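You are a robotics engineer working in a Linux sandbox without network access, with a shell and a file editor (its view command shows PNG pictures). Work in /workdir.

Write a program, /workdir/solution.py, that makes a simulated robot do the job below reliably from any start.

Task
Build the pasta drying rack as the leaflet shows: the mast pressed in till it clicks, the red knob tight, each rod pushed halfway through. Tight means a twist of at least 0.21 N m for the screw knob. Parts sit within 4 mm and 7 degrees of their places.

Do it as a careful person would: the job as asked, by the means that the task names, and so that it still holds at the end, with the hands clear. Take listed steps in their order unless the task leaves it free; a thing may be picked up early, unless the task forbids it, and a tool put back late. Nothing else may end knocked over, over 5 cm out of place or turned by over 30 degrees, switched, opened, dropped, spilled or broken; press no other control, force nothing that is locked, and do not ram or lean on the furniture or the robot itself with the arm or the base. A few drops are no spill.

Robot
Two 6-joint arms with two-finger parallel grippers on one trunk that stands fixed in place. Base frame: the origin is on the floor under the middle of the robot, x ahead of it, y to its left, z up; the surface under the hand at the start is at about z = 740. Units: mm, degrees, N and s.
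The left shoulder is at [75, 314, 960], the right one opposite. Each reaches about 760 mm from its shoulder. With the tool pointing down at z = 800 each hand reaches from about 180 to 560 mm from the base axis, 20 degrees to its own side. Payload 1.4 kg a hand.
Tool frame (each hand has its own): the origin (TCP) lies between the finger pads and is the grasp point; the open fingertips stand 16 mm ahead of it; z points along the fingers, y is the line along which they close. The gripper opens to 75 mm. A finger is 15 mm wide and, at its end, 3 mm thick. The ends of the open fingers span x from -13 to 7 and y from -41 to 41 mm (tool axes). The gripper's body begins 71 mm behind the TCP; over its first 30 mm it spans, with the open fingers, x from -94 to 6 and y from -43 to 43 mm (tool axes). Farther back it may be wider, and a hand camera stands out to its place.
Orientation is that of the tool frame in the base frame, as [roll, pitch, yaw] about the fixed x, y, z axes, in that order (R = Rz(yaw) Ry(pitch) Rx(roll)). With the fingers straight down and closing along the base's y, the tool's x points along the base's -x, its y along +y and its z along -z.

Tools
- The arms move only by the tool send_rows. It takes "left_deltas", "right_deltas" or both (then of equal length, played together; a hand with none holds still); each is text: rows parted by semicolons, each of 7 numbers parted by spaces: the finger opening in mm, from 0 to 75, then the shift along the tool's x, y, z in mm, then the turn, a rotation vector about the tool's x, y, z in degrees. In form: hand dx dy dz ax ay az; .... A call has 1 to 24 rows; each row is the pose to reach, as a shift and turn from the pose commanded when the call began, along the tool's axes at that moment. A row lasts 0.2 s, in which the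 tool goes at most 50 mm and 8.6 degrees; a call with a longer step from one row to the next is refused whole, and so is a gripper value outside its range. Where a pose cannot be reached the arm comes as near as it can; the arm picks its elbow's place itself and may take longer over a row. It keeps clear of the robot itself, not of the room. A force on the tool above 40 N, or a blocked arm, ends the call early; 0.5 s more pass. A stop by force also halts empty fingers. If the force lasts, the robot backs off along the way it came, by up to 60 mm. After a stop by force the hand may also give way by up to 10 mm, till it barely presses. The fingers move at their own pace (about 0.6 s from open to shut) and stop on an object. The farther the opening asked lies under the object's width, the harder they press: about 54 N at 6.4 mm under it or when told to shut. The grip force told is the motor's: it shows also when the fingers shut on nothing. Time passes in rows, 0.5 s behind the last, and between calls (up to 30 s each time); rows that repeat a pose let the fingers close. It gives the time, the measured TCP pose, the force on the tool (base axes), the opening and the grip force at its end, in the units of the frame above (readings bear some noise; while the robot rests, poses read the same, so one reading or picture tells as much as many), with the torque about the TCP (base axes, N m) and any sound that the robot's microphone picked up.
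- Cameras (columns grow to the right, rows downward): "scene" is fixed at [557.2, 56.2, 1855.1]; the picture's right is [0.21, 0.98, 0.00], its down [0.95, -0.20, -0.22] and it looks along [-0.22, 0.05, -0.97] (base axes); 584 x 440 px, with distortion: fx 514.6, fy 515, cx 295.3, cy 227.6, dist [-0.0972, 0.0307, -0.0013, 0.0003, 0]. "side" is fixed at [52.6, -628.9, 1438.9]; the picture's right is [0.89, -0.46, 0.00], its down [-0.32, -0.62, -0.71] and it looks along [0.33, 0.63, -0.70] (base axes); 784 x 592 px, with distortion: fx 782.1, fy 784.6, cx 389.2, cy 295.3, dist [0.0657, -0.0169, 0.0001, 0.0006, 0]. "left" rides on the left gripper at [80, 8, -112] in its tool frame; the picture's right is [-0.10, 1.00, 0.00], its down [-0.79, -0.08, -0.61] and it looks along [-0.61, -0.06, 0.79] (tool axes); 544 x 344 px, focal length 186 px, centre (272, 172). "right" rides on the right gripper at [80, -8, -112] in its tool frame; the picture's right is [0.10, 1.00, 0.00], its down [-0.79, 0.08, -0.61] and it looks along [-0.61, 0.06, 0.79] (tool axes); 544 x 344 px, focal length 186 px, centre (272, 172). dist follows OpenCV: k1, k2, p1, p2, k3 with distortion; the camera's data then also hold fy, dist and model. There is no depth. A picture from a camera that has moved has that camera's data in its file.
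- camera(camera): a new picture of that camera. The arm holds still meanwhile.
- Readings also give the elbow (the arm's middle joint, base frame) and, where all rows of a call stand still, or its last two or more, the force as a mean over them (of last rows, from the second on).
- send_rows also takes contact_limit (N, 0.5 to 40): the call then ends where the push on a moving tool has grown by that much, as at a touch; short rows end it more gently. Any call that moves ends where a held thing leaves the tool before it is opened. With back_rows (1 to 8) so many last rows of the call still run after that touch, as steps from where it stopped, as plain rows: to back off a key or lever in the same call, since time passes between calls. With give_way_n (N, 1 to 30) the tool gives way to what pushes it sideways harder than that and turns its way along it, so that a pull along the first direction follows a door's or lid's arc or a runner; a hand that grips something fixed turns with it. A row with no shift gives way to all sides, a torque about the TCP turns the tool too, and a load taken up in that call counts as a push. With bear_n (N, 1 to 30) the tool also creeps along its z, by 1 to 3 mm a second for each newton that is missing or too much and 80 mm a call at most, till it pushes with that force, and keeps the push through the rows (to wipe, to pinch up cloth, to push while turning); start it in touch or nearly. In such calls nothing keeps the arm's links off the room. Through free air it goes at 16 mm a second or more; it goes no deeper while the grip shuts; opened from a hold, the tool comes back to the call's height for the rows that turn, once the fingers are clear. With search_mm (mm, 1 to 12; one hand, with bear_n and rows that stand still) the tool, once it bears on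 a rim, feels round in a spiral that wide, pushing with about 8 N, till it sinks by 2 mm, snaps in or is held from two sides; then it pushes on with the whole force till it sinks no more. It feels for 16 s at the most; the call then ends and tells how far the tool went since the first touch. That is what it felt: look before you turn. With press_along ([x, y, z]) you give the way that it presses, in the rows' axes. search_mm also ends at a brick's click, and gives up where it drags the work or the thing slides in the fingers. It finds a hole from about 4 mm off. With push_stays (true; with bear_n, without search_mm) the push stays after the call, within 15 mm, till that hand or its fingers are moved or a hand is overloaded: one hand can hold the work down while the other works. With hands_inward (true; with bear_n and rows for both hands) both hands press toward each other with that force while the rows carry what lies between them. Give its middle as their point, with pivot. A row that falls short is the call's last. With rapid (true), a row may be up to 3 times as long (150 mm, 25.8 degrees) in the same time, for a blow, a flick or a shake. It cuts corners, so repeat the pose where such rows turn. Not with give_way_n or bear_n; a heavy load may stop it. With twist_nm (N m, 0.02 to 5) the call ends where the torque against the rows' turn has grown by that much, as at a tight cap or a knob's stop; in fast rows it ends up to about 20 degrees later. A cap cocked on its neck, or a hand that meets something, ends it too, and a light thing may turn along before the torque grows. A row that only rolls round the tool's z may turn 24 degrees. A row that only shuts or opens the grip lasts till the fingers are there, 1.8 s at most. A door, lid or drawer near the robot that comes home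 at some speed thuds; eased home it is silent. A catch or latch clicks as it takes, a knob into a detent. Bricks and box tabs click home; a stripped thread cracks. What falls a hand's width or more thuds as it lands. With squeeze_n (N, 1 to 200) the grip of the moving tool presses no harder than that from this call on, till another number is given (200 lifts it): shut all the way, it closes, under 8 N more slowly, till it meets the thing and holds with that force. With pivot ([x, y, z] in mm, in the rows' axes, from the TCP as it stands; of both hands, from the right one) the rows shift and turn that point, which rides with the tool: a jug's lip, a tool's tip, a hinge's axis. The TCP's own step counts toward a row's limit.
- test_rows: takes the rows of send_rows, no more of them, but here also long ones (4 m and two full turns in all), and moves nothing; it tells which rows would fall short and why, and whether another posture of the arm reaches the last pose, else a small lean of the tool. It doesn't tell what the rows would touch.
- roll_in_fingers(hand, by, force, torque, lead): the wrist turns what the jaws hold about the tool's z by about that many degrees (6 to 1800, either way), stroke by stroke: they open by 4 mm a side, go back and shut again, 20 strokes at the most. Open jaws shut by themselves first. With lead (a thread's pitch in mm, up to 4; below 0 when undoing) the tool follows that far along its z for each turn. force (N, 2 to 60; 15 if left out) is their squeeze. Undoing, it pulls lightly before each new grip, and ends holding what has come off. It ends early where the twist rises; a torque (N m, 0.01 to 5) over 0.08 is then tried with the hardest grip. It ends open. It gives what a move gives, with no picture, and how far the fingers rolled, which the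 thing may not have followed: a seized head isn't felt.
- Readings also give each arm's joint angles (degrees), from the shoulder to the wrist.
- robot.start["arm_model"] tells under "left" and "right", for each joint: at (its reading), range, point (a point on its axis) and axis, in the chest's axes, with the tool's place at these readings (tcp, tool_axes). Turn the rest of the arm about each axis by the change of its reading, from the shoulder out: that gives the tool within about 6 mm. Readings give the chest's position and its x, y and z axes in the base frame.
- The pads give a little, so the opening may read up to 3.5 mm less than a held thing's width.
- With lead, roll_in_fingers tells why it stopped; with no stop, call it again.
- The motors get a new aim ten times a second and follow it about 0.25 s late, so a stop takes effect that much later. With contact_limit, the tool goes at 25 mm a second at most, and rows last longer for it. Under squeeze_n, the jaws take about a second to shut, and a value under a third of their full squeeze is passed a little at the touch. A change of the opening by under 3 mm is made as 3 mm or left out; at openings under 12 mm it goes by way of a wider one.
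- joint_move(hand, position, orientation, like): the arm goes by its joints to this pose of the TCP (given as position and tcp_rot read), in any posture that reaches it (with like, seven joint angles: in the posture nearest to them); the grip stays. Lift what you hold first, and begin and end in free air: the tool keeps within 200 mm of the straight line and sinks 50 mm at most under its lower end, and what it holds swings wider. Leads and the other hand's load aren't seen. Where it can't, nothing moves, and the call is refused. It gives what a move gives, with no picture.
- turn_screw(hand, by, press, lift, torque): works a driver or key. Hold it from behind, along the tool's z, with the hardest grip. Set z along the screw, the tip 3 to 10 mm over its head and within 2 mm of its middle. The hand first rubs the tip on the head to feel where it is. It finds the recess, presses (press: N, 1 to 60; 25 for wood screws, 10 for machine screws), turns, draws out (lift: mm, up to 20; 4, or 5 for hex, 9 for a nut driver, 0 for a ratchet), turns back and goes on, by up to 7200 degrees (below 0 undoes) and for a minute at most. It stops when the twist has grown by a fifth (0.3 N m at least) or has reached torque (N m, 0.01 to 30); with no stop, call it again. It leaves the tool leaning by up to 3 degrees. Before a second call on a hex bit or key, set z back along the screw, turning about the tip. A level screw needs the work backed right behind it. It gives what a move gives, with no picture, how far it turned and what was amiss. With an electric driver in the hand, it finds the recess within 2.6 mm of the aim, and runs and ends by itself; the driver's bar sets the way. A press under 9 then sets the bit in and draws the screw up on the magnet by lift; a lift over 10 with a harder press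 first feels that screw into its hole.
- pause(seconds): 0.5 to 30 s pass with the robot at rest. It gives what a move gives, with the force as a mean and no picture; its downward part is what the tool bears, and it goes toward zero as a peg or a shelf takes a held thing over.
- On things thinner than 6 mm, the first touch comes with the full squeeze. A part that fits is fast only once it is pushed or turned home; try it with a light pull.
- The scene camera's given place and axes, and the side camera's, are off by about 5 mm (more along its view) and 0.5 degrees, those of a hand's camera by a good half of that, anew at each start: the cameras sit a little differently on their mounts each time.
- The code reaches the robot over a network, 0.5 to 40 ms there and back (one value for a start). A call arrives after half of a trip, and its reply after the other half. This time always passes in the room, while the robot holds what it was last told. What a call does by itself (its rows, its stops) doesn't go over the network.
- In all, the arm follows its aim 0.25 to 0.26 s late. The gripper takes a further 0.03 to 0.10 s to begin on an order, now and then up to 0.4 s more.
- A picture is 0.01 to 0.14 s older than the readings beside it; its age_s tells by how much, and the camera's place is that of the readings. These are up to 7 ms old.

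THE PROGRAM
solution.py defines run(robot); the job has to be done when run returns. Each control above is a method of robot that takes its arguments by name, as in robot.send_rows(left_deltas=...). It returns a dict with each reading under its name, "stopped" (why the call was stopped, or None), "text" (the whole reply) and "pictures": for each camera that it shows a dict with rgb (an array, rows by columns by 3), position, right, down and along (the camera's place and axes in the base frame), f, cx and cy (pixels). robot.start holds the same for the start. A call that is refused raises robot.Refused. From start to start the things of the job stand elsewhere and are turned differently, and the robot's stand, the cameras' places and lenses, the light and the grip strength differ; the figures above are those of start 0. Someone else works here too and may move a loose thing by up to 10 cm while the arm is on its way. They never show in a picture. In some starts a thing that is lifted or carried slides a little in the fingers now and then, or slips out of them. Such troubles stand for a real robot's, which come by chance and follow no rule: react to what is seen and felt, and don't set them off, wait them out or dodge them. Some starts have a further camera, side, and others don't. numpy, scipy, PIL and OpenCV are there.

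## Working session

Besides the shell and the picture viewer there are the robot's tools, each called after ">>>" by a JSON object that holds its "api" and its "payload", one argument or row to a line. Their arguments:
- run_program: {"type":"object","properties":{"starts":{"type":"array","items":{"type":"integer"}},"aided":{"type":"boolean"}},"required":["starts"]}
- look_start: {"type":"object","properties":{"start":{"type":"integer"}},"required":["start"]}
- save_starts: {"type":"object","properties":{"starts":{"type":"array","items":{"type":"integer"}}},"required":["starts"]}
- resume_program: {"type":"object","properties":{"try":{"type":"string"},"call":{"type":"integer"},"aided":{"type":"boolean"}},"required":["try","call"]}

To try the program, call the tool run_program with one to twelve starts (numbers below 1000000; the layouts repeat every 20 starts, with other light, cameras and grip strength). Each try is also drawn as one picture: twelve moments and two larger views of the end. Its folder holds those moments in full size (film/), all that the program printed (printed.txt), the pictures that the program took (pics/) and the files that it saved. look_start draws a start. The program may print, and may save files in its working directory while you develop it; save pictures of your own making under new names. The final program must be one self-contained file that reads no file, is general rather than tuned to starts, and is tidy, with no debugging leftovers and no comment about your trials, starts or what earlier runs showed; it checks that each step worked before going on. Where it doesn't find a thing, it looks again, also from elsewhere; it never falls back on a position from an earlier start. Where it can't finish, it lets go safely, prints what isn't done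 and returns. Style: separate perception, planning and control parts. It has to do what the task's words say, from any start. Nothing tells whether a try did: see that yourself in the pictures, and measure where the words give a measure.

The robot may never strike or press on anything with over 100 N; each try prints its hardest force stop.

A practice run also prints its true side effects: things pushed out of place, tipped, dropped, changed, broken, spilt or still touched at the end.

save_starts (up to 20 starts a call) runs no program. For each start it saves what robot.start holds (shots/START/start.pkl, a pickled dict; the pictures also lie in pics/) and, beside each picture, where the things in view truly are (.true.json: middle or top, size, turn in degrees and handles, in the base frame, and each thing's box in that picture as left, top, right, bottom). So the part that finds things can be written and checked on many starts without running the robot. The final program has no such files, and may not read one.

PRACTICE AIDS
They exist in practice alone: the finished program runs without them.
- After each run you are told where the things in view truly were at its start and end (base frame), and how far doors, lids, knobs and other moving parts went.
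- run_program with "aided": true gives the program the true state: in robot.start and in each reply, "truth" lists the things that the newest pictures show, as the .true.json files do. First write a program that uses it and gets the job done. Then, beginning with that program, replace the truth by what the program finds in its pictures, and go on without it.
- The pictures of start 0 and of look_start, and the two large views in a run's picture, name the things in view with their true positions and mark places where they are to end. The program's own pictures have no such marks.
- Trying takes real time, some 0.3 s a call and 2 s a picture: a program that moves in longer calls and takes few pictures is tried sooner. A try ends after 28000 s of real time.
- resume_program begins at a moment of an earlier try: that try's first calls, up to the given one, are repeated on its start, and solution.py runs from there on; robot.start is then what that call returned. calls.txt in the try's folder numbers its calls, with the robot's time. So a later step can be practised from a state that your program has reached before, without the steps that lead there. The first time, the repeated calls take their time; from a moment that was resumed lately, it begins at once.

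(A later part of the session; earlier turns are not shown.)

>>> {"api": "run_program", "payload": {
  "starts": [129,135,110,111,116]
}}

```text
start 129: the program ran to its end; ended at 1827 s after 1199 calls; force stops 0; side effects: none; picture: runs/038_start129/film.png
truly, at the start (base frame, mm): marble foot middle [488.0, -90.0, 755.0], turned 10.0 degrees; short cross block middle [593.0, 419.0, 752.0], turned -139.0 degrees; drying rod middle [547.0, -261.0, 757.0], turned -92.0 degrees; drying rod middle [545.0, -297.0, 757.0], turned -92.0 degrees; square spacer middle [730.0, 254.0, 753.0], turned 57.0 degrees; medium cross block middle [467.0, 216.0, 752.0], turned 10.0 degrees; drying rod middle [544.0, -333.0, 757.0], turned -92.0 degrees; drying rod middle [543.0, -369.0, 757.0], turned -92.0 degrees; square spacer middle [605.0, 165.0, 753.0], turned 135.0 degrees; long cross block middle [391.0, 352.0, 752.0], turned -80.0 degrees; drying rod middle [541.0, -405.0, 757.0], turned -92.0 degrees; drying rod middle [540.0, -441.0, 757.0], turned -92.0 degrees; round collar middle [350.0, -43.0, 744.0], turned -126.0 degrees; rack mast middle [514.0, 102.0, 754.0], turned -90.0 degrees; screw knob middle [532.0, 51.0, 753.0], turned -3.0 degrees; rod rest middle [543.0, -351.0, 749.0], turned -92.0 degrees
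truly, at the end (base frame, mm): marble foot middle [377.0, 35.0, 755.0], turned -10.0 degrees; short cross block middle [377.0, 35.0, 932.0], turned 82.0 degrees; drying rod middle [336.0, 41.0, 981.0], turned -8.0 degrees; drying rod middle [374.0, 7.0, 931.0], turned -98.0 degrees; square spacer middle [377.0, 35.0, 1007.0], turned -8.0 degrees; medium cross block middle [377.0, 35.0, 982.0], turned -8.0 degrees; drying rod middle [386.0, 91.0, 1031.0], turned -99.0 degrees; drying rod middle [370.0, -20.0, 1031.0], turned -99.0 degrees; square spacer middle [377.0, 35.0, 957.0], turned -9.0 degrees; long cross block middle [377.0, 35.0, 1032.0], turned -99.0 degrees; drying rod middle [419.0, 29.0, 981.0], turned -8.0 degrees; drying rod middle [380.0, 63.0, 931.0], turned -98.0 degrees; round collar middle [377.0, 36.0, 1048.0], turned -171.0 degrees; rack mast middle [377.0, 35.0, 910.0], turned -100.0 degrees; screw knob middle [377.0, 35.0, 1066.0], turned 117.0 degrees; rod rest middle [543.0, -351.0, 749.0], turned -92.0 degrees
The knob holds against a twist of 0.39 N m.
The rack is built.

start 135: the program ran to its end; ended at 473 s after 315 calls; force stops 0; side effects: none; picture: runs/038_start135/film.png
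truly, at the start (base frame, mm): marble foot middle [539.0, -101.0, 755.0], turned 48.0 degrees; short cross block middle [507.0, 374.0, 752.0], turned -82.0 degrees; drying rod middle [487.0, -269.0, 757.0], turned -78.0 degrees; drying rod middle [494.0, -304.0, 757.0], turned -78.0 degrees; square spacer middle [288.0, 207.0, 753.0], turned -61.0 degrees; medium cross block middle [533.0, 253.0, 752.0], turned 34.0 degrees; drying rod middle [501.0, -339.0, 757.0], turned -78.0 degrees; drying rod middle [509.0, -374.0, 757.0], turned -78.0 degrees; square spacer middle [399.0, 312.0, 753.0], turned -142.0 degrees; long cross block middle [385.0, 158.0, 752.0], turned 55.0 degrees; drying rod middle [516.0, -410.0, 757.0], turned -78.0 degrees; drying rod middle [523.0, -445.0, 757.0], turned -78.0 degrees; round collar middle [559.0, 112.0, 744.0], turned 56.0 degrees; rack mast middle [435.0, 44.0, 754.0], turned -94.0 degrees; screw knob middle [397.0, -164.0, 753.0], turned -3.0 degrees; rod rest middle [505.0, -357.0, 749.0], turned -78.0 degrees
truly, at the end (base frame, mm): marble foot middle [358.0, 2.0, 755.0], turned 89.0 degrees; short cross block middle [358.0, 2.0, 932.0], turned 88.0 degrees; drying rod middle [487.0, -269.0, 757.0], turned -78.0 degrees; drying rod middle [494.0, -304.0, 757.0], turned -78.0 degrees; square spacer middle [358.0, 1.0, 1007.0], turned -3.0 degrees; medium cross block middle [358.0, 1.0, 982.0], turned -3.0 degrees; drying rod middle [501.0, -339.0, 757.0], turned -78.0 degrees; drying rod middle [509.0, -374.0, 757.0], turned -78.0 degrees; square spacer middle [358.0, 2.0, 957.0], turned -92.0 degrees; long cross block middle [358.0, 1.0, 1032.0], turned 87.0 degrees; drying rod middle [516.0, -410.0, 757.0],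 turned -78.0 degrees; drying rod middle [523.0, -445.0, 757.0], turned -78.0 degrees; round collar middle [546.0, 22.0, 744.0], turned 54.0 degrees; rack mast middle [358.0, 2.0, 910.0], turned -93.0 degrees; screw knob middle [397.0, -164.0, 753.0], turned -3.0 degrees; rod rest middle [505.0, -357.0, 749.0], turned -78.0 degrees
Setback at 'press the mast in': the rack has been moved
Setback at 'put the collar on': the collar has been moved
Setback at 'put the collar on': the collar has been moved
Setback at 'put the collar on': the collar has been moved
Setback at 'put the collar on': the collar has been moved
Setback at 'put the collar on': the collar has been moved
Setback at 'put the collar on': the collar has been moved
Setback at 'put the collar on': the collar has been moved
Setback at 'put the collar on': the collar has been moved
Not done: put the collar on; set the knob on; tighten the knob; push rod 1 through the short block; push rod 2 through the short block; push rod 1 through the medium block; push rod 2 through the medium block; push rod 1 through the long block; push rod 2 through the long block; see that the rods are halfway through

start 110: the program ran to its end; ended at 3507 s after 2024 calls; force stops 0; side effects: none; picture: runs/038_start110/film.png
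truly, at the start (base frame, mm): marble foot middle [470.0, 76.0, 755.0], turned -101.0 degrees; short cross block middle [397.0, 549.0, 752.0], turned 72.0 degrees; drying rod middle [385.0, -144.0, 757.0], turned -96.0 degrees; drying rod middle [381.0, -180.0, 757.0], turned -96.0 degrees; square spacer middle [358.0, 446.0, 753.0], turned -173.0 degrees; medium cross block middle [321.0, 53.0, 752.0], turned 87.0 degrees; drying rod middle [377.0, -216.0, 757.0], turned -96.0 degrees; drying rod middle [373.0, -252.0, 757.0], turned -96.0 degrees; square spacer middle [585.0, 402.0, 753.0], turned 94.0 degrees; long cross block middle [331.0, 305.0, 752.0], turned 135.0 degrees; drying rod middle [369.0, -287.0, 757.0], turned -96.0 degrees; drying rod middle [365.0, -323.0, 757.0], turned -96.0 degrees; round collar middle [581.0, 286.0, 744.0], turned 39.0 degrees; rack mast middle [414.0, 202.0, 754.0], turned -90.0 degrees; screw knob middle [541.0, -64.0, 753.0], turned -101.0 degrees; rod rest middle [375.0, -234.0, 749.0], turned -96.0 degrees
truly, at the end (base frame, mm): marble foot middle [343.0, 84.0, 755.0], turned -121.0 degrees; short cross block middle [343.0, 84.0, 932.0], turned -121.0 degrees; drying rod middle [379.0, 62.0, 981.0], turned -31.0 degrees; drying rod middle [307.0, 105.0, 981.0], turned -31.0 degrees; square spacer middle [343.0, 84.0, 1007.0], turned 146.0 degrees; medium cross block middle [343.0, 84.0, 982.0], turned 149.0 degrees; drying rod middle [310.0, 39.0, 1031.0], turned -124.0 degrees; drying rod middle [376.0, 129.0, 1031.0], turned -125.0 degrees; square spacer middle [343.0, 84.0, 957.0], turned 59.0 degrees; long cross block middle [343.0, 84.0, 1032.0], turned 55.0 degrees; drying rod middle [330.0, 59.0, 931.0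], turned -121.0 degrees; drying rod middle [358.0, 107.0, 931.0], turned -121.0 degrees; round collar middle [343.0, 84.0, 1048.0], turned -96.0 degrees; rack mast middle [343.0, 84.0, 910.0], turned -122.0 degrees; screw knob middle [343.0, 84.0, 1066.0], turned -74.0 degrees; rod rest middle [375.0, -233.0, 749.0], turned -97.0 degrees
Setback at 'set the rack within reach': stopped in row 8 (right hand): the arm was blocked; the commanded pose is now the measured one
Setback at 'set the rack within reach': the rack has been moved
Setback at 'tighten the knob': the knob doesn't hold
The knob holds against a twist of 0.36 N m.
The rack is built.

start 111: the program ran to its end; ended at 1304 s after 848 calls; force stops 0; side effects: none; picture: runs/038_start111/film.png
truly, at the start (base frame, mm): marble foot middle [598.0, -76.0, 755.0], turned -37.0 degrees; short cross block middle [527.0, 136.0, 752.0], turned 7.0 degrees; drying rod middle [467.0, -270.0, 757.0], turned -69.0 degrees; drying rod middle [480.0, -304.0, 757.0], turned -69.0 degrees; square spacer middle [526.0, 253.0, 753.0], turned 131.0 degrees; medium cross block middle [697.0, 266.0, 752.0], turned -81.0 degrees; drying rod middle [492.0, -338.0, 757.0], turned -69.0 degrees; drying rod middle [505.0, -372.0, 757.0], turned -69.0 degrees; square spacer middle [551.0, 196.0, 753.0], turned 86.0 degrees; long cross block middle [405.0, 205.0, 752.0], turned -87.0 degrees; drying rod middle [517.0, -405.0, 757.0], turned -69.0 degrees; drying rod middle [530.0, -439.0, 757.0], turned -69.0 degrees; round collar middle [627.0, 335.0, 744.0], turned 100.0 degrees; rack mast middle [519.0, 62.0, 754.0], turned -89.0 degrees; screw knob middle [416.0, -75.0, 753.0], turned -3.0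 degrees; rod rest middle [498.0, -355.0, 749.0], turned -69.0 degrees
truly, at the end (base frame, mm): marble foot middle [391.0, 34.0, 755.0], turned 4.0 degrees; short cross block middle [390.0, 34.0, 932.0], turned -86.0 degrees; drying rod middle [387.0, 90.0, 1031.0], turned -86.0 degrees; drying rod middle [393.0, 6.0, 931.0], turned -86.0 degrees; square spacer middle [391.0, 34.0, 957.0], turned -175.0 degrees; medium cross block middle [391.0, 33.0, 982.0], turned 4.0 degrees; drying rod middle [395.0, -22.0, 1031.0], turned -86.0 degrees; drying rod middle [389.0, 62.0, 931.0], turned -86.0 degrees; square spacer middle [391.0, 34.0, 1007.0], turned -175.0 degrees; long cross block middle [391.0, 34.0, 1032.0], turned -86.0 degrees; drying rod middle [349.0, 29.0, 981.0], turned 4.0 degrees; drying rod middle [433.0, 36.0, 981.0], turned 4.0 degrees; round collar middle [391.0, 34.0, 1048.0], turned 15.0 degrees; rack mast middle [391.0, 34.0, 910.0], turned -86.0 degrees; screw knob middle [391.0, 34.0, 1066.0], turned -12.0 degrees
Setback at 'set the rack within reach': stopped in row 10 (right hand): the arm was blocked; the commanded pose is now the measured one
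Setback at 'set the rack within reach': the rack has been moved
Setback at 'set the rack within reach': stopped in row 11 (right hand): the arm was blocked; the commanded pose is now the measured one
Setback at 'set the rack within reach': the rack has been moved
The knob holds against a twist of 0.36 N m.
The rack is built.

start 116: the program ran to its end; ended at 1146 s after 750 calls; force stops 0; side effects: none; picture: runs/038_start116/film.png
truly, at the start (base frame, mm): marble foot middle [477.0, -34.0, 755.0], turned -123.0 degrees; short cross block middle [355.0, 171.0, 752.0], turned 74.0 degrees; drying rod middle [456.0, -252.0, 757.0], turned -62.0 degrees; drying rod middle [473.0, -283.0, 757.0], turned -62.0 degrees; square spacer middle [497.0, 227.0, 753.0], turned 84.0 degrees; medium cross block middle [756.0, 265.0, 752.0], turned 165.0 degrees; drying rod middle [490.0, -315.0, 757.0], turned -62.0 degrees; drying rod middle [506.0, -347.0, 757.0], turned -62.0 degrees; square spacer middle [472.0, 320.0, 753.0], turned 160.0 degrees; long cross block middle [486.0, 449.0, 752.0], turned 16.0 degrees; drying rod middle [523.0, -379.0, 757.0], turned -62.0 degrees; drying rod middle [540.0, -411.0, 757.0], turned -62.0 degrees; round collar middle [594.0, 365.0, 744.0], turned -94.0 degrees; rack mast middle [569.0, 134.0, 754.0], turned -85.0 degrees; screw knob middle [630.0, 21.0, 753.0], turned -108.0 degrees; rod rest middle [498.0, -331.0, 749.0], turned -62.0 degrees
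truly, at the end (base frame, mm): marble foot middle [387.0, 40.0, 755.0], turned -90.0 degrees; short cross block middle [387.0, 40.0, 932.0], turned 89.0 degrees; drying rod middle [346.0, 40.0, 981.0], turned 0.0 degrees; drying rod middle [386.0, 12.0, 931.0], turned -91.0 degrees; square spacer middle [387.0, 41.0, 957.0], turned 89.0 degrees; medium cross block middle [387.0, 41.0, 982.0], turned 180.0 degrees; drying rod middle [387.0, 68.0, 931.0], turned -91.0 degrees; drying rod middle [385.0, -15.0, 1031.0], turned -91.0 degrees; square spacer middle [387.0, 40.0, 1007.0], turned 90.0 degrees; long cross block middle [387.0, 41.0, 1032.0], turned -91.0 degrees; drying rod middle [429.0, 41.0, 981.0], turned 0.0 degrees; drying rod middle [388.0, 97.0, 1031.0], turned -91.0 degrees; round collar middle [387.0, 41.0, 1048.0], turned 178.0 degrees; rack mast middle [387.0, 40.0, 910.0], turned -91.0 degrees; screw knob middle [387.0, 40.0, 1066.0], turned -122.0 degrees
The knob holds against a twist of 0.37 N m.
The rack is built.
```

```bash
cd /workdir; grep -n "has been moved" -r src; tail -60 runs/038_start135/calls.txt | cut -c1-120; ls runs/038_start135 runs/038_start135/pics | tail -40
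```

```text
src/k_mating.py:24:            raise Setback("the rack has been moved")
src/k_mating.py:44:        raise Setback("the rack has been moved")
src/k_mating.py:223:            raise Setback("the rack has been moved")
src/j_skills.py:181:            raise Setback(f"the {part.kind} has been moved")
src/j_skills.py:259:            raise Setback(f"the {part.kind} has been moved")
src/j_skills.py:288:            raise Setback(f"the {part.kind} has been moved")
256 382.6 s camera
257 382.6 s camera
258 385.0 s send_rows
259 385.0 s camera
260 385.0 s camera
261 387.0 s send_rows
262 388.3 s send_rows
263 389.8 s send_rows
264 390.5 s send_rows
265 391.7 s send_rows
266 393.4 s send_rows
267 393.4 s camera
268 393.4 s camera
269 396.8 s send_rows
270 399.9 s send_rows
271 399.9 s camera
272 400.9 s send_rows
273 401.6 s send_rows
274 403.8 s send_rows
275 403.8 s camera
276 404.8 s send_rows
277 405.5 s send_rows
278 409.3 s send_rows
279 413.7 s send_rows
280 413.7 s camera
281 417.9 s send_rows
282 417.9 s camera
283 418.9 s send_rows
284 419.6 s send_rows
285 423.6 s send_rows
286 423.6 s camera
287 427.9 s send_rows
288 427.9 s camera
289 428.8 s send_rows
290 429.6 s send_rows
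291 433.5 s send_rows
292 433.5 s camera
293 437.9 s send_rows
294 437.9 s camera
295 438.8 s send_rows
296 439.5 s send_rows
297 443.5 s send_rows
298 443.5 s camera
299 447.7 s send_rows
300 447.7 s camera
301 448.6 s send_rows
302 449.3 s send_rows
303 453.2 s send_rows
304 453.2 s camera
305 457.5 s send_rows
306 457.5 s camera
307 458.4 s send_rows
308 459.1 s send_rows
309 463.1 s send_rows
310 463.1 s camera
311 467.5 s send_rows
312 467.5 s camera
313 468.4 s send_rows
314 469.1 s send_rows
315 473.0 s send_rows
295_left.json
295_left.png
296_right.json
296_right.png
298_left.json
298_left.png
299_right.json
299_right.png
306_left.json
306_left.png
307_right.json
307_right.png
311_left.json
311_left.png
315_left.json
315_left.png
320_scene.json
320_scene.png
322_left.json
322_left.png
326_scene.json
326_scene.png
328_left.json
328_left.png
332_scene.json
332_scene.png
334_left.json
334_left.png
338_scene.json
338_scene.png
340_left.json
340_left.png
344_scene.json
344_scene.png
346_left.json
346_left.png
350_scene.json
350_scene.png
352_left.json
352_left.png
```

View /workdir/runs/038_start135/film.png

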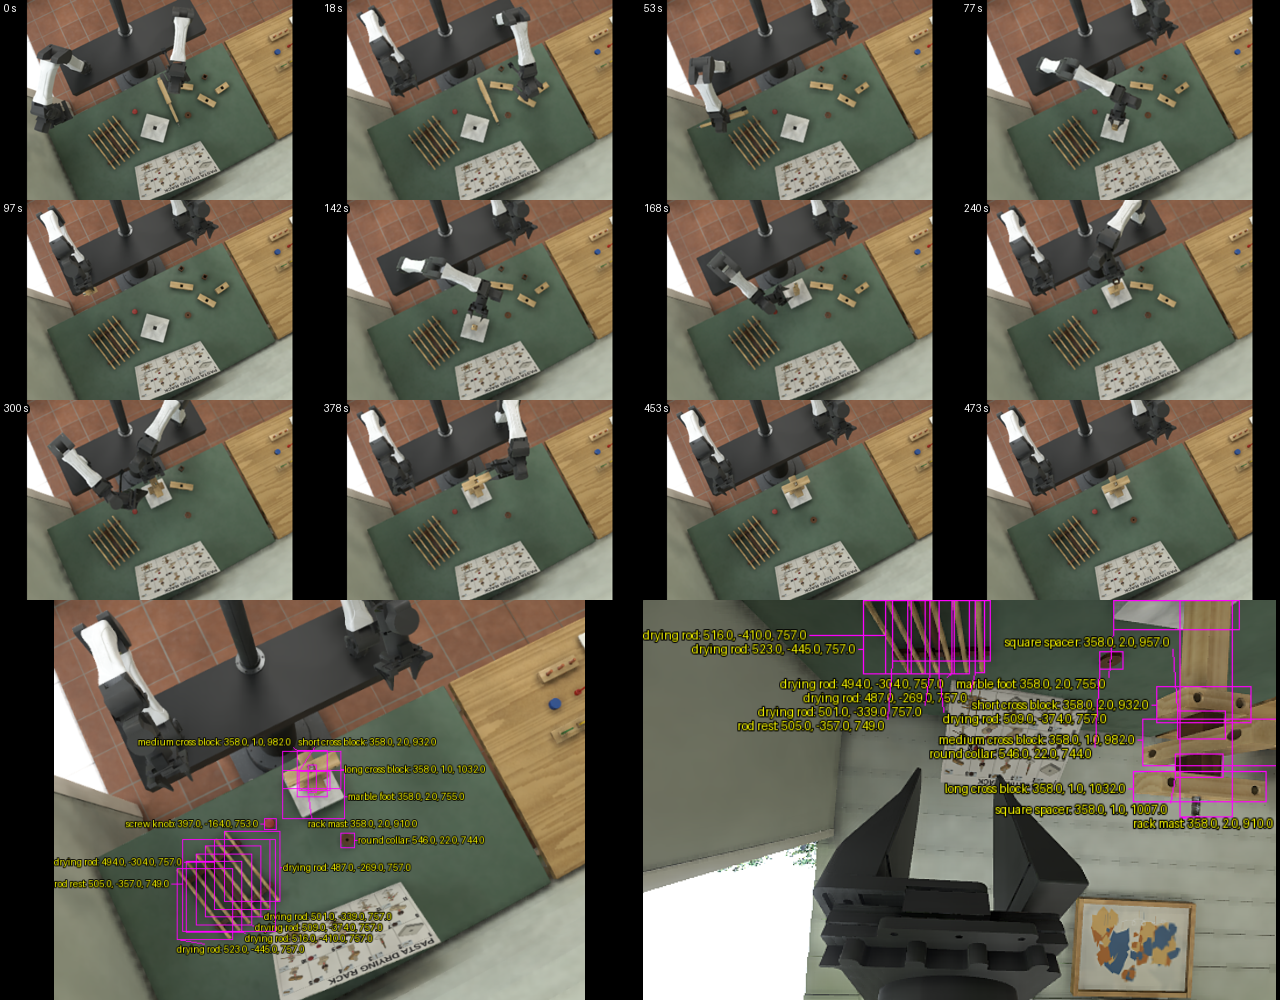

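```bash
cd /workdir; cat src/i_bench.py src/j_skills.py
```

```text
# =====================================================================================
# Perception: keeping track of the table and of the parts
# =====================================================================================

GRIPPED_SIGMA = np.array([0.8, 0.3, 0.8, 0.4, 1.2, 0.4])
SLID_SIGMA = np.array([5, 0.3, 5, 0.4, 6, 0.4])


def sees(found, *bodies, least=10):
    """Whether some picture shows the bodies where they are thought to be."""
    return any(share > 0.6 and count >= least for share, count in (edges.support(*bodies) for edges in found))


class Bench:
    """What is known of the table and the parts, kept up to date from pictures."""

    def __init__(self, rig):
        self.rig, self.estimator = rig, rig.estimator
        self.table = self.leaflet = self.rest = None
        self.parts, self.lies, self.astray, self.tumbled = [], {}, set(), set()

    @property
    def fittings(self):
        return [body for body in (self.leaflet, self.rest) if body]

    @property
    def known(self):
        return [part for part in self.parts if not any(part is lost or part.rides_on(lost) for lost in self.astray)]

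    @property
    def missing(self):
        """The kinds of the parts that have to be sought."""
        found = collections.Counter(part.kind for part in self.parts if part not in self.astray)
        return list((collections.Counter(KIT) - found).elements())

    def loose(self, kind):
        return [part for part in self.lies if part.kind == kind]

    def with_riders(self, base):
        return [base] + [part for part in self.parts if part.rides_on(base)]

    @property
    def rack(self):
        """The foot and all that is on it; nothing if the foot has to be sought."""
        return [part for foot in self.loose("foot") for part in self.with_riders(foot)]

    def room(self, arm, without=(), other_arm=True, also=()):
        other = self.rig.other(arm)
        bodies = [part for part in self.parts if part not in (arm.held, *without) and (other_arm or part is not other.held)]
        bodies += [STAND, *furniture(self.table), *self.fittings, *also]
        return Room(arm.hand, bodies + arm_bodies(other.hand) * other_arm)

    def rooms(self):
        """Each arm's room, with the other arm out of the way."""
        return [self.room(arm, other_arm=False) for arm in self.rig.arms.values()]

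    def lay(self, part, lie, pose, sigma=LYING_SIGMA):
        """From now on the part lies on the table, at about the pose."""
        middle, axes = place(pose, part.shape.middle), pose[:3, :3] @ lie.pose[:3, :3].T
        pose = lie.at(*middle[:2], heading(axes[:, 0]))
        self.estimator.restart(part, pose, sigma, axes=shift(*middle))
        self.lies[part] = lie
        self.astray.discard(part)

    def unsettle(self, part, distance, angle):
        """A lying part may have slid and turned by about so much."""
        self.estimator.loosen(part, (distance, distance, 0, 0, 0, angle), shift(*part.middle))

    def jolt(self, distance, angle):
        """The rack may have been pushed by about so much."""
        for foot in self.loose("foot"):
            self.unsettle(foot, distance, angle)

    def lose(self, part):
        """The part is not where it was thought to be. It stays there as an obstacle till it is found."""
        self.estimator.hand_over(part, None)
        self.lies.pop(part, None)
        self.astray.add(part)

    def lose_neighbours(self, kind):
        """Loses the lying parts round the missing ones of a kind, which may have been pushed to where those were."""
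        places = [part.middle for part in self.astray if part.kind == kind]
        for part in [part for part in self.lies if len(self.with_riders(part)) == 1]:
            if any(np.linalg.norm((part.middle - spot)[:2]) < 360 for spot in places):
                self.lose(part)
        if kind == "foot":
            self.rest = None

    def _fit(self, pictures, unsure=(), guide=0, gone=0.0):
        """Fits all that is known to the pictures. The unsure bodies are first sought widely in the guiding picture."""
        estimator, bodies = self.estimator, self.known
        others = bodies + self.fittings[:1]
        for picture in pictures:
            blurs = {body: estimator.vagueness(picture, body) for body in bodies if body not in unsure}
            vague = [body for body, blur in blurs.items() if blur > 2.5]
            if 2 * len(vague) > np.count_nonzero(list(blurs.values())):
                gone = gone + estimator.scatter(picture, vague, others, (7, 4, 2.5, 1.5), caution=0.001)
        if unsure:
            gone = gone + estimator.scatter(pictures[guide], list(unsure), others)
        return estimator.fit(pictures, bodies, others, gone=gone)

    def _fit_with_rack(self, pictures, unsure):
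        """Like _fit. Where the rack fits badly, it is also tried whether it has been pushed away."""
        memory, found, rack = self.estimator.remember(), self._fit(pictures, unsure), self.rack
        supports = (edges.support(*rack) for edges in found)
        if not rack or rack[0] in unsure or not any(share < 0.65 and count > 30 for share, count in supports):
            return found

        def pushed(guide):
            self.estimator.recall(memory)
            if guide is None:
                return self._fit(pictures, unsure)
            self.jolt(5, 5)
            return self._fit(pictures, [*unsure, *rack], guide)

        worths = {None: evidence(found, rack) + 10, **{guide: evidence(pushed(guide), rack) for guide in range(len(pictures))}}
        note('  rack pushed?', np.array(list(worths.values())))  # dev
        return pushed(max(worths, key=worths.get))

    def observe_held(self, part, pictures):
        """Like observe, for a part that may have slid or swung between the fingers."""
        estimator, hand, memory, trials = self.estimator, part.parent, self.estimator.remember(), []
        swings = (10, -10) if part.shape.size.max() < 50 else ()
        for guide, swing in [(None, 0), *((k, 0) for k in range(len(pictures))), *((0, swing) for swing in swings)]:
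            estimator.recall(memory)
            part.offset = shift(0, 0, 10) @ rot_y(swing) @ shift(0, 0, -10) @ part.offset
            estimator.loosen(part, GRIPPED_SIGMA if guide is None else SLID_SIGMA, hand.pose)
            found = self._fit(pictures, [] if guide is None else [part], guide)
            trials.append((evidence(found, [part]), part.offset))
        (usual, at_rest), (best, offset) = trials[0], max(trials, key=lambda trial: trial[0])
        moved = np.linalg.norm(place(offset, part.shape.corners) - place(at_rest, part.shape.corners), axis=1).max()
        note('  trials', np.array([trial[0] for trial in trials]), moved)  # dev
        estimator.recall(memory)
        if best > usual + 2.5 and moved > 1.5:
            part.offset = offset
            estimator.loosen(part, SLID_SIGMA / 2, hand.pose)
        else:
            estimator.loosen(part, GRIPPED_SIGMA, hand.pose)
        return self.observe(pictures=pictures)

    def observe(self, *names, pictures=None, unsure=()):
        """Takes pictures and fits all that is known to them. Gives the edges of those that fit; loses parts that don't."""
        pictures = pictures or [self.rig.picture(name) for name in names]
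        estimator = self.estimator
        while pictures and self.known:
            memory = estimator.remember()
            found = self._fit_with_rack(pictures, unsure)
            for edges in found:  # dev
                show(edges, estimator)  # dev
            poor = [edges for edges in found if len(edges) and edges.support()[0] < 0.45]
            strays = {part for edges in found if edges not in poor for part in self.lies if edges.belies(part)}
            if not poor and not strays:
                return found
            note('poor', len(poor), 'strays', [p.kind for p in strays])  # dev
            estimator.recall(memory)
            pictures = [edges.picture for edges in found if edges not in poor]
            for part in strays:
                self.lose(part)
            unsure = [body for body in unsure if body in self.known]
        return []

    def foresee(self, arm, angles, joint, postures, cameras):
        """For each posture of the other arm: how unsure the cameras would leave the part of a joint, with the arm at angles."""
        estimator, watcher, doubts = self.estimator, self.rig.other(arm), []
        bodies = [body for body in self.known if np.linalg.norm(body.middle[:2] - joint.base.middle[:2]) < 200 or body is joint.part]

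        def imagine(one, posture, names):
            estimator.fade(one.hand, 90)
            one.hand.set_motors(one.hand.motors_for(posture))
            for name in names:
                estimator.foreseen(self.rig.screened(self.rig.blanks[name]), bodies, self.known)

        present = estimator.remember()
        estimator.loosen(joint.part, GRIPPED_SIGMA * 2, arm.hand.pose)
        imagine(arm, angles, [arm.side])
        ready = estimator.remember()
        for posture in postures:
            imagine(watcher, posture, cameras)
            variances = np.diag(self.doubt(joint))
            doubts.append(np.sqrt(variances @ (1, 1, 0.1, 0.2, 0.2, 0.2 * (joint.part.kind not in ROUND))))
            estimator.recall(ready)
        estimator.recall(present)
        return np.array(doubts)

    def doubt(self, joint):
        """The covariance of the part's nose as seen from the base part, in the part's axes."""
        return self.estimator.doubt(joint.part, joint.base, joint.part.pose @ shift(*joint.nose))

    def review(self, edges):
        """Loses the lying parts that fit a close picture badly and may have been mistaken: the small brown ones, or for missing ones."""
        materials = {BROWN, *(SHAPES[kind].material for kind in self.missing)} - {MARBLE}
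        for part in [part for part in self.lies if part.shape.material in materials]:
            share, count = edges.support(part)
            if 0.2 < share < 0.7 and count >= 25:
                note('reviewed', part.kind, share, count)  # dev
                self.lose(part)

    def reconsider(self, part, picture):
        """Makes sure, in a close picture, which way up a part lies that may have tumbled."""
        others = [body for body in self.known + self.fittings if body is not part]
        for body, lie in find_parts(picture, [part.kind], others, (part.middle[:2] - 60, part.middle[:2] + 60), True):
            note('reconsidered', part.kind, body.pose[:3, 2], 'was', part.pose[:3, 2])  # dev
            self.lay(part, lie, body.pose)
            self.estimator.fit([picture], [part], self.known, (3, 2))

    def _seek_rack(self, picture, foot):
        """Tries the foot, with all that rides on it, where it was and at places round about."""
        estimator, rack, start = self.estimator, self.with_riders(foot), foot.pose
        memory, best = estimator.remember(), (0.75, None)
        for x, y, yaw in [(0, 0, 0), *itertools.product((0, -60, 60), (0, -60, 60), (0, -25, 25))]:
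            self.lay(foot, table_lies("foot")[0], shift(x, y, 0) @ start @ rot_z(yaw), LYING_SIGMA * (3, 3, 1, 1, 1, 1))
            gone = estimator.scatter(picture, [foot], rack, (10, 6, 4)) + estimator.scatter(picture, rack, self.known)
            share, count = estimator.fit([picture], rack, self.known, gone=gone)[0].support()
            best = max(best, (share * (count > 80), foot.pose), key=lambda trial: trial[0])
            estimator.recall(memory)
            if best[0] > 0.88:
                break
        self.lose(foot)
        if best[1] is not None:
            self.lay(foot, table_lies("foot")[0], best[1])
            self._fit([picture])
            note('found the rack', foot.middle, best[0])  # dev

    def search(self, picture, window=WHOLE_TABLE, any_lie=False):
        """Looks for the missing parts in a picture, and fits those that it finds."""
        for foot in [part for part in self.astray if len(self.with_riders(part)) > 1]:
            self._seek_rack(picture, foot)
        known, fresh = self.known + self.fittings, []
        for body, lie in find_parts(picture, self.missing, known, window, any_lie):
            part = min((part for part in self.astray if part.kind == body.kind), default=body,
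                       key=lambda part: np.linalg.norm(part.middle - body.middle))
            if part is body:
                self.parts.append(part)
            turns = [body.pose @ rot_z(yaw) for yaw in (range(0, 360, 90) if part.kind == "foot" else (0,))]
            self.lay(part, lie, max(turns, key=lambda pose: pose[:3, 0] @ part.pose[:3, 0]), LYING_SIGMA * (3, 3, 1, 1, 1, 1))
            fresh.append(part)
            if any_lie and part.kind == "knob":
                self.tumbled.add(part)
            note('found', part.kind, part.middle, lie.usual)  # dev
        if fresh:
            show(self.estimator.fit([picture], fresh, known + fresh, (3, 2))[0], self.estimator)  # dev only
            self.estimator.fit([picture], fresh, known + fresh, (3, 2))  # final only
        rods = [rod for rod in self.loose("rod") if self.lies[rod].usual]
        if len(rods) == KIT.count("rod"):
            middle = np.mean([rod.middle for rod in rods], axis=0)
            self.rest = Body("rod rest", shift(*middle[:2], TABLE_Z) @ rot_z(heading(rods[0].pose[:3, 2]) + 90))

    def map_table(self, picture):
        """Notes the table's edges and the leaflet."""
        view = TopView(picture, [])
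        span = view.table_span()
        if span is not None:
            self.table = span if self.table is None else np.array([np.minimum(self.table[0], span[0]),
                                                                   np.maximum(self.table[1], span[1])])
            self.leaflet = view.leaflet(self.table) or self.leaflet


# =====================================================================================
# Control: moving about, looking round and handling parts
# =====================================================================================

SURVEY = ((340, 330, 10, -12), (360, 120, -50, 5), (450, 230, 15, 18), (270, 200, -80, -10), (300, 470, 20, -20),
          (260, 60, -20, -25), (480, 400, 0, 20), (450, 60, -20, 25))
GOOD_PLAN, PAD_GIVE = -24, 0.6
ELBOW_ROOM = Shape(MAT).add_solid(drum(150, both(50)))


class Worker:
    """The skills that all the steps share."""

    def __init__(self, robot):
        self.rig = Rig(robot)
        self.bench, self.estimator, self.arms = Bench(self.rig), self.rig.estimator, list(self.rig.arms.values())

    def load(self, arm):
        return load_balls(arm.held, arm.held.offset) if arm.held else ()

    def go(self, arm, angles, opening=None, sweep=()):
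        """Takes the arm to a posture by a clear path. The other arm makes way for that, and for the sweep of tool poses."""
        if np.isnan(angles).any():
            raise Setback("out of reach")
        opening, other = arm.opening if opening is None else opening, self.rig.other(arm)
< truncated lines 285-360 >
... with contextlib.suppress(Unplannable):
                        self.go(arm, angles)
                    for edges in bench.observe(arm.side):
                        if edges.support()[1] > 100:
                            bench.review(edges)
                            bench.search(edges.picture, any_lie=not first)
            with contextlib.suppress(Unplannable):
                self.park(arm)

    def survey(self):
        self.bench.map_table(self.rig.picture("scene", self.rig.robot.start["pictures"]["scene"]))
        if self.bench.table is None:
            raise Setback("the table doesn't show")
        self.look_round(first=True)

    def find(self, kind):
        """The lying parts of a kind, sought afresh if there are none."""
        if not self.bench.loose(kind):
            self.look_round()
        if not self.bench.loose(kind):
            self.bench.lose_neighbours(kind)
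            self.look_round()
        if not self.bench.loose(kind):
            raise Setback(f"the {kind} can't be found")
        self.examine()
        return self.bench.loose(kind)

    def examine(self):
        """Looks at the knob from close above if it may have tumbled, since its ways of lying look alike from afar."""
        for knob in self.bench.tumbled.intersection(self.bench.lies):
            for arm in sorted(self.arms, key=lambda arm: np.linalg.norm(knob.middle - SHOULDERS[arm.side][:3, 3])):
                postures = viewpoints(self.bench.room(arm, other_arm=False), arm.camera.offset, knob.middle, -12 * EZ, 1)
                if len(postures) and not arm.held:
                    with contextlib.suppress(Unplannable):
                        self.go(arm, postures[-1])
                        self.bench.reconsider(knob, self.rig.picture(arm.side))
                        break
            self.bench.tumbled.discard(knob)

    def confirm(self, arm, part, distance=2.5, angle=3):
        """Looks at a lying part from close by. Tells whether it is still there; if not, seeks it round about."""
        before, middle = part.pose, part.middle
        self.bench.unsettle(part, distance, angle)
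        picture = self.rig.picture(arm.side)
        if not sees(self.bench.observe(pictures=[picture], unsure=self.bench.with_riders(part)), part, least=6):
            self.bench.lose(part)
        if self.bench.astray:
            self.bench.search(picture, (middle[:2] - 260, middle[:2] + 260), any_lie=True)
        miss = difference(part.pose @ shift(*part.shape.middle), before @ shift(*part.shape.middle))
        return part in self.bench.lies and np.linalg.norm(miss[:3]) < 10 and np.linalg.norm(miss[3:]) < 10

    def close_on(self, arm, part, plan):
        """Trims the hand to its grip on the part and shuts the fingers. They open again unless they meet the width planned."""
        hand, tool = arm.hand, part.pose @ plan.grip
        arm.trim(tool, (0, 0, 12), (1.2, 1.2, 0.8, 2, 2, 2), tries=3)
        note('at grip', difference(hand.pose, tool))  # dev
        if np.linalg.norm(difference(hand.pose, tool)[:3]) > 7:
            self.withdraw(arm)
            raise Setback(f"the fingers can't take hold of the {part.kind}")
        arm.set_opening(0)
        note('grip width', hand.opening, plan.width)  # dev
        surplus = hand.opening + PAD_GIVE - plan.width
        crosswise = part.kind == "spacer" and not self.bench.lies[part].usual and 1.1 < abs(surplus) < 3
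        if crosswise:
            self.bench.lay(part, self.bench.lies[part], shift(*part.middle) @ rot_z(90) @ shift(*-part.middle) @ part.pose)
        if crosswise or not -4.5 < surplus < 3:
            arm.set_opening(min(MAX_OPENING, max(open_width(plan.width), hand.opening + 12)))
            self.withdraw(arm)
            if part in self.bench.lies and not crosswise:
                self.bench.lose(part)
            raise Setback(f"the {part.kind} doesn't lie as it seemed to")

    def take(self, part, plan):
        """Grips a lying part as planned and lifts it."""
        arm = self.rig.arms[plan.side]
        note('take', part.kind, plan.side, plan.score, plan.grip[:3, 3], (part.pose @ plan.grip)[:3, 2])  # dev
        self.go(arm, arm.hand.angles_for(way_up(part.pose @ plan.grip)[-1]), open_width(plan.width), [part.pose @ plan.grip])
        if not self.confirm(arm, part):
            raise Setback(f"the {part.kind} has been moved")
        tool, above, _ = way_up(part.pose @ plan.grip)
        if self.bench.room(arm).clearance(arm.hand.angles_for(np.array([tool, above])), arm.opening, floor=False).min() < -2:
            raise Setback(f"the hand has no room at the {part.kind}")
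        arm.line(above, 0.7)
        arm.line(shift(0, 0, 2) @ tool, 0.35)
        self.close_on(arm, part, plan)
        self.hold(arm, part)
        arm.lifted = True
        arm.follow(arm.hand.angles_for(way_up(tool)[1:]), 0.5)
        self.inspect(arm)
        return arm

    def hold(self, arm, part):
        """From now on the part rides on the hand, squared and centred by the fingers."""
        arm.held, arm.width = part, arm.hand.opening
        self.bench.lies.pop(part, None)
        self.estimator.hand_over(part, arm.hand)
        self.estimator.loosen(part, (0.7, 4, 0.7, 3, 1, 3), arm.hand.pose)
        across = part.offset[:3, np.abs(part.offset[1, :3]).argmax()]
        if part.kind in ROUND and abs(part.offset[1, 2]) < 0.7:
            across = unit(EY - part.offset[:3, 2] * part.offset[1, 2])
        squared = turn(np.degrees(cross(across, EY) * np.sign(across[1]))) @ part.offset
        squared[1, 3] -= place(squared, part.shape.middle)[1]
        self.estimator.assume(part, arm.hand.pose @ squared, (99, 0.6, 99, 0.8, 99, 0.8), arm.hand, arm.hand.pose)

    def inspect(self, arm, *cameras):
        """Measures how the held part sits in the fingers, with the hand's camera and others. Gives the pictures' edges."""
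        part = arm.held
        arm.check_hold()
        before = part.offset  # dev
        edges = self.bench.observe_held(part, [self.rig.picture(name) for name in (arm.side, *cameras)])
        note('in hand', difference(part.offset, before), np.array([one.support(part) for one in edges]).ravel())  # dev
        return edges

    def let_go(self, arm, parent=None):
        """Opens the fingers; the part stays where it is."""
        arm.lifted = False
        arm.slacken()
        self.estimator.hand_over(arm.held, parent)
        arm.held = None
        arm.set_opening(open_width(arm.width))

    def delivery(self, arm, destination):
        """The plan for taking the held part to a destination with the grip as it is."""
        grip = Grips(inverse(arm.held.offset)[None], np.array([arm.width]), np.zeros(1))
        return best_delivery(self.bench.room(arm, other_arm=False), arm.held, grip, destination)

    def set_down(self, arm, places):
        """Puts the held part on the table, at one of the places."""
        part, plan = arm.held, self.delivery(arm, places)
        if not plan:
            raise Setback(f"no place for the {part.kind}")
        hover, lying = places.poses[plan.variant]
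        note('set down', part.kind, plan.score, lying[:3, 3])  # dev
        self.go(arm, arm.hand.angles_for(hover @ plan.grip), sweep=[lying @ plan.grip])
        self.inspect(arm)
        tool = lying @ inverse(part.offset)
        arm.line(shift(0, 0, 6) @ tool)
        arm.trim(shift(0, 0, 3) @ tool, part.offset[:3, 3], (6, 6, 1.5, 1.5, 1.5, 5), tries=2)
        arm.line(shift(0, 0, -1.5) @ tool, 0.15, free=False)
        self.let_go(arm)
        self.bench.lay(part, places.lie, shift(*(part.pose - lying)[:3, 3]) @ lying)
        self.withdraw(arm)
        self.confirm(arm, part)
        if part.kind == "knob" and not places.lie.usual:
            self.bench.tumbled.add(part)

    def drag(self, part, drag):
        """Draws a part along the table with the shut fingertips, and finds it again."""
        arm, above = self.rig.arms[drag.side], shift(0, 0, RISE)
        hook = inverse(part.pose) @ drag.tool
        note('drag', part.kind, drag.side, drag.score, drag.tool[:3, 3], drag.tool[:3, 2], drag.way, drag.force)  # dev
        for neighbour in drag.bumps:
            self.clear_away(neighbour, [*swept(part, shift(*drag.way) @ part.pose), Body("room", shift(*part.middle), shape=ELBOW_ROOM)])
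        self.go(arm, arm.hand.angles_for(above @ drag.tool), 0, [drag.tool, shift(*drag.way) @ drag.tool])
        self.bench.observe(arm.side)
        if part not in self.bench.lies:
            raise Setback(f"the {part.kind} has been moved")
        tool = shift(*(part.pose @ hook - drag.tool)[:3, 3]) @ drag.tool
        start, push = shift(0, 0, 2 * drag.force) @ tool, arm.pushing(-drag.force * EZ, (0, 0, 16))
        arm.line(start, 0.35)
        arm.trim(start, (0, 0, 16), (2.5, 2.5, 1.5, 4, 4, 4), tries=2)
        arm.line(tool, 0.2, push=push, free=False)
        arm.line(shift(*drag.way) @ tool, 0.25, push=push, free=False)
        arm.line(shift(*drag.way - 5 * unit(drag.way) + RISE * EZ) @ tool, free=False)
        self.bench.lay(part, self.bench.lies[part], shift(*drag.way) @ part.pose)
        self.bench.lose(part)
        self.look_round()

    def put_aside(self, arm, destination=None):
        """Lays the held part on the table, at best the steady way and where it can be gripped for the destination.

        Where the fingertips reach out beyond the part, it is let go just above the table.
        """
        for height, lie, onward in itertools.product((0, 9, 25), table_lies(arm.held.kind), dict.fromkeys((destination, None))):
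            places = staging(self.bench.rooms(), arm.held, lie, onward, self.bench.table)
            if places and self.delivery(arm, places.raised(height)):
                return self.set_down(arm, places.raised(height))
        raise Setback(f"no place for the {arm.held.kind}")

    def move_for(self, part, destination=None, keep_clear=()):
        return best_move(self.bench.rooms(), part, self.bench.lies[part], destination, self.bench.table, keep_clear)

    def clear_away(self, part, keep_clear):
        """Moves a lying part to a free place."""
        if part not in self.bench.lies:
            raise Setback(f"the {part.kind} has been moved")
        move = self.move_for(part, keep_clear=keep_clear)
        if not move:
            raise Unplannable(f"the {part.kind} is in the way")
        self.set_down(self.take(part, move.plan), move.places)

    def fetch(self, kind, destination):
        """Gets a part into a hand, by a grip that will do for the destination. A part that lies badly is first laid anew."""
        for arm in (arm for arm in self.arms if arm.held):
            if arm.held.kind == kind and self.delivery(arm, destination):
                return arm
            self.put_aside(arm, destination if arm.held.kind == kind else None)
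        for moves in range(6):
            parts, rooms = self.find(kind), self.bench.rooms()
            plans = {part: best_plan(rooms, part, destination) for part in parts}
            parts.sort(key=lambda part: -plans[part].score if plans[part] else -3 * HOPELESS)
            part, plan = parts[0], plans[parts[0]]
            if plan and plan.score > GOOD_PLAN - 8 * moves:
                return self.take(part, plan)
            detour = best_of(self.move_for(part, destination) for part in parts[:2])
            note('fetch', kind, plan and plan.score, detour and detour.score)  # dev
            loose = [one for one in self.bench.lies if one.kind != "foot"]
            if plan and (not detour or detour.score < plan.score + 4):
                return self.take(part, plan)
            if detour:
                self.set_down(self.take(detour.part, detour.plan), detour.places)
            elif neighbour := hindrance(rooms, part, loose):
                self.clear_away(neighbour, [Body("room", shift(*part.middle), shape=ELBOW_ROOM)])
            elif drag := best_drag(rooms, part, self.bench.table, loose):
                self.drag(part, drag)
            else:
                break
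        raise Setback(f"the {kind} can't be gripped")

    def disengage(self, arm):
        """After a setback: notes whether the load is gone, opens empty fingers and gets away from what is near."""
        if arm.dropped:
            self.bench.lay(arm.held, table_lies(arm.held.kind)[0], arm.held.pose)
            self.bench.lose(arm.held)
            arm.held = None
        arm.slacken()
        if not arm.held and arm.opening < 10:
            arm.set_opening(open_width(max(arm.hand.opening, 21)))
        if self.bench.room(arm).clearance(arm.hand.angles, arm.hand.opening, self.load(arm)) < 4:
            self.withdraw(arm)

    def recover(self, afresh):
        """Gets ready for another try at a step; afresh, with empty hands and a new look at everything."""
        for arm in self.arms:
            self.disengage(arm)
        if self.bench.astray or afresh:
            self.look_round()
        for arm in self.arms:
            if afresh and (part := arm.held):
                self.put_aside(arm)
                self.bench.lose(part)
                self.look_round()
        self.examine()

    def stand_down(self):
        """Leaves the hands empty and clear, as far as that can be done."""
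        for action, arm in itertools.product((self.disengage, self.put_aside, self.park, self.park), self.arms):
            with contextlib.suppress(Setback):
                if arm.held or action != self.put_aside:
                    action(arm)

    def watch(self, arm, joint, elsewhere=False):
        """Brings the other hand's camera to where it best shows the joint's two parts meet. Gives the cameras that watch."""
        watcher, lefts = self.rig.other(arm), np.linspace(joint.stop, joint.length, 4)
        above = ["scene"] * int(joint.sideways)
        sweep = [body for left in lefts for body in arm_bodies(arm.hand, arm.hand.angles_for(joint.tool(left)), open_width(arm.width))]
        room = self.bench.room(watcher, also=sweep + [joint.part.at(joint.pose(left)) for left in lefts])
        postures = viewpoints(room, watcher.camera.offset, place(joint.pose(joint.depth), joint.nose), joint.way)
        costs = self.bench.foresee(arm, arm.hand.angles_for(joint.tool(joint.depth + 4)), joint, postures, [watcher.side, *above])
        note('doubts', np.sort(costs)[[0, len(costs) // 2, -1]] if len(costs) else None)  # dev
        ways = travel(postures, watcher.hand.angles)
        costs = costs * (1 + np.minimum(ways, 200) / 1500 + elsewhere * (ways < 40))
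        for angles in postures[np.argsort(costs)[:4]]:
            path = self.bench.room(watcher).path(watcher.hand.angles, angles, watcher.hand.opening)
            if path is not None:
                if travel(angles, watcher.hand.angles) > 1:
                    watcher.follow(path[1:])
                return [watcher.side, *above]
        self.park(watcher)
        return above
```

```bash
cd /workdir; R=runs/038_start135/pics; ls $R | grep png | tail -16 | tr '\n' ' '; python3 mont.py tmp/m135.png 2 1.3 $R/311_left.png $R/315_left.png $R/320_scene.png $R/322_left.png; cat $R/322_left.json; sed -n 18,75p src/j_skills.py
```

```text
306_left.png 307_right.png 311_left.png 315_left.png 320_scene.png 322_left.png 326_scene.png 328_left.png 332_scene.png 334_left.png 338_scene.png 340_left.png 344_scene.png 346_left.png 350_scene.png 352_left.png {"position": [514.2, 156.4, 825.0], "right": [0.9713, 0.2013, 0.127], "down": [-0.1054, -0.1145, 0.9878], "along": [0.2134, -0.9728, -0.09], "f": 185.5, "cx": 272.0, "cy": 172.0, "age_s": 0.036}        self.bench, self.estimator, self.arms = Bench(self.rig), self.rig.estimator, list(self.rig.arms.values())

    def load(self, arm):
        return load_balls(arm.held, arm.held.offset) if arm.held else ()

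    def go(self, arm, angles, opening=None, sweep=()):
        """Takes the arm to a posture by a clear path. The other arm makes way for that, and for the sweep of tool poses."""
        if np.isnan(angles).any():
            raise Setback("out of reach")
        opening, other = arm.opening if opening is None else opening, self.rig.other(arm)
        if opening < arm.opening and self.bench.room(arm).clearance(arm.hand.angles, opening) > TRANSIT_MARGIN:
            arm.set_opening(opening)
        widest, postures = max(arm.hand.opening, opening), np.vstack([angles, *map(arm.hand.angles_for, sweep)])
        postures, load = postures[~np.isnan(postures).any(1)], self.load(arm)
        gaps = [Room(arm.hand, bodies).clearance(postures, widest, load) for bodies in (arm_bodies(other.hand), [])]
        coming = [body for posture in postures for body in arm_bodies(arm.hand, posture, widest)]
        coming += [arm.held.at(arm.hand.pose_at(posture) @ arm.held.offset) for posture in postures if arm.held]
        if (gaps[0] < np.minimum(gaps[1], TRANSIT_MARGIN) - 0.5).any():
            self.make_way(arm, coming)
        if travel(angles, arm.hand.angles) < 15 and opening == arm.opening:
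            return
        path = self.bench.room(arm).path(arm.hand.angles, angles, widest, load)
        if path is None:
            self.make_way(arm, coming)
            path = self.bench.room(arm).path(arm.hand.angles, angles, widest, load)
        if path is None:
            arm.hand.barred.append(angles)
            raise Unplannable("no clear path")
        arm.opening = opening
        arm.follow(path[1:], 0.8 if arm.held else 1.0)

    def make_way(self, arm, coming):
        """Has the other arm fold up, clear of what is coming. If this arm bars its way, this one folds first."""
        try:
            self.park(self.rig.other(arm), coming)
        except Unplannable:
            self.park(arm)
            self.park(self.rig.other(arm), coming)

    def park(self, arm, coming=()):
        """Folds the arm up, clear of what is coming, where it hides least of the table from the scene camera."""
        if np.abs(arm.hand.angles - FOLDED)[1:4].max() < 6 and not coming:
            return
        room, outward = self.bench.room(arm), 1 if arm.side == "left" else -1
        spots = np.stack(np.meshgrid(*np.linspace(*self.bench.table, 16).T, TABLE_Z), -1).reshape(-1, 3)
        eye, options = self.rig.cameras["scene"].pose[:3, 3], []
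        for swing in range(0, 91, 15):
            angles = FOLDED + (outward * swing, 0, 0, 0, 0, 0)
            if room.without([], coming).clearance(angles, arm.hand.opening, self.load(arm)) > TRANSIT_MARGIN + 3:
                options.append((hidden(eye, spots, arm_bodies(arm.hand, angles), 15).sum() + swing / 40, swing, angles))
        for *_, angles in sorted(options)[:3]:
            path = room.path(arm.hand.angles, angles, arm.hand.opening, self.load(arm))
            if path is not None:
                arm.follow(path[1:])
                return
        raise Unplannable("no clear path to fold the arm")

    def withdraw(self, arm, distance=HOVER):
```

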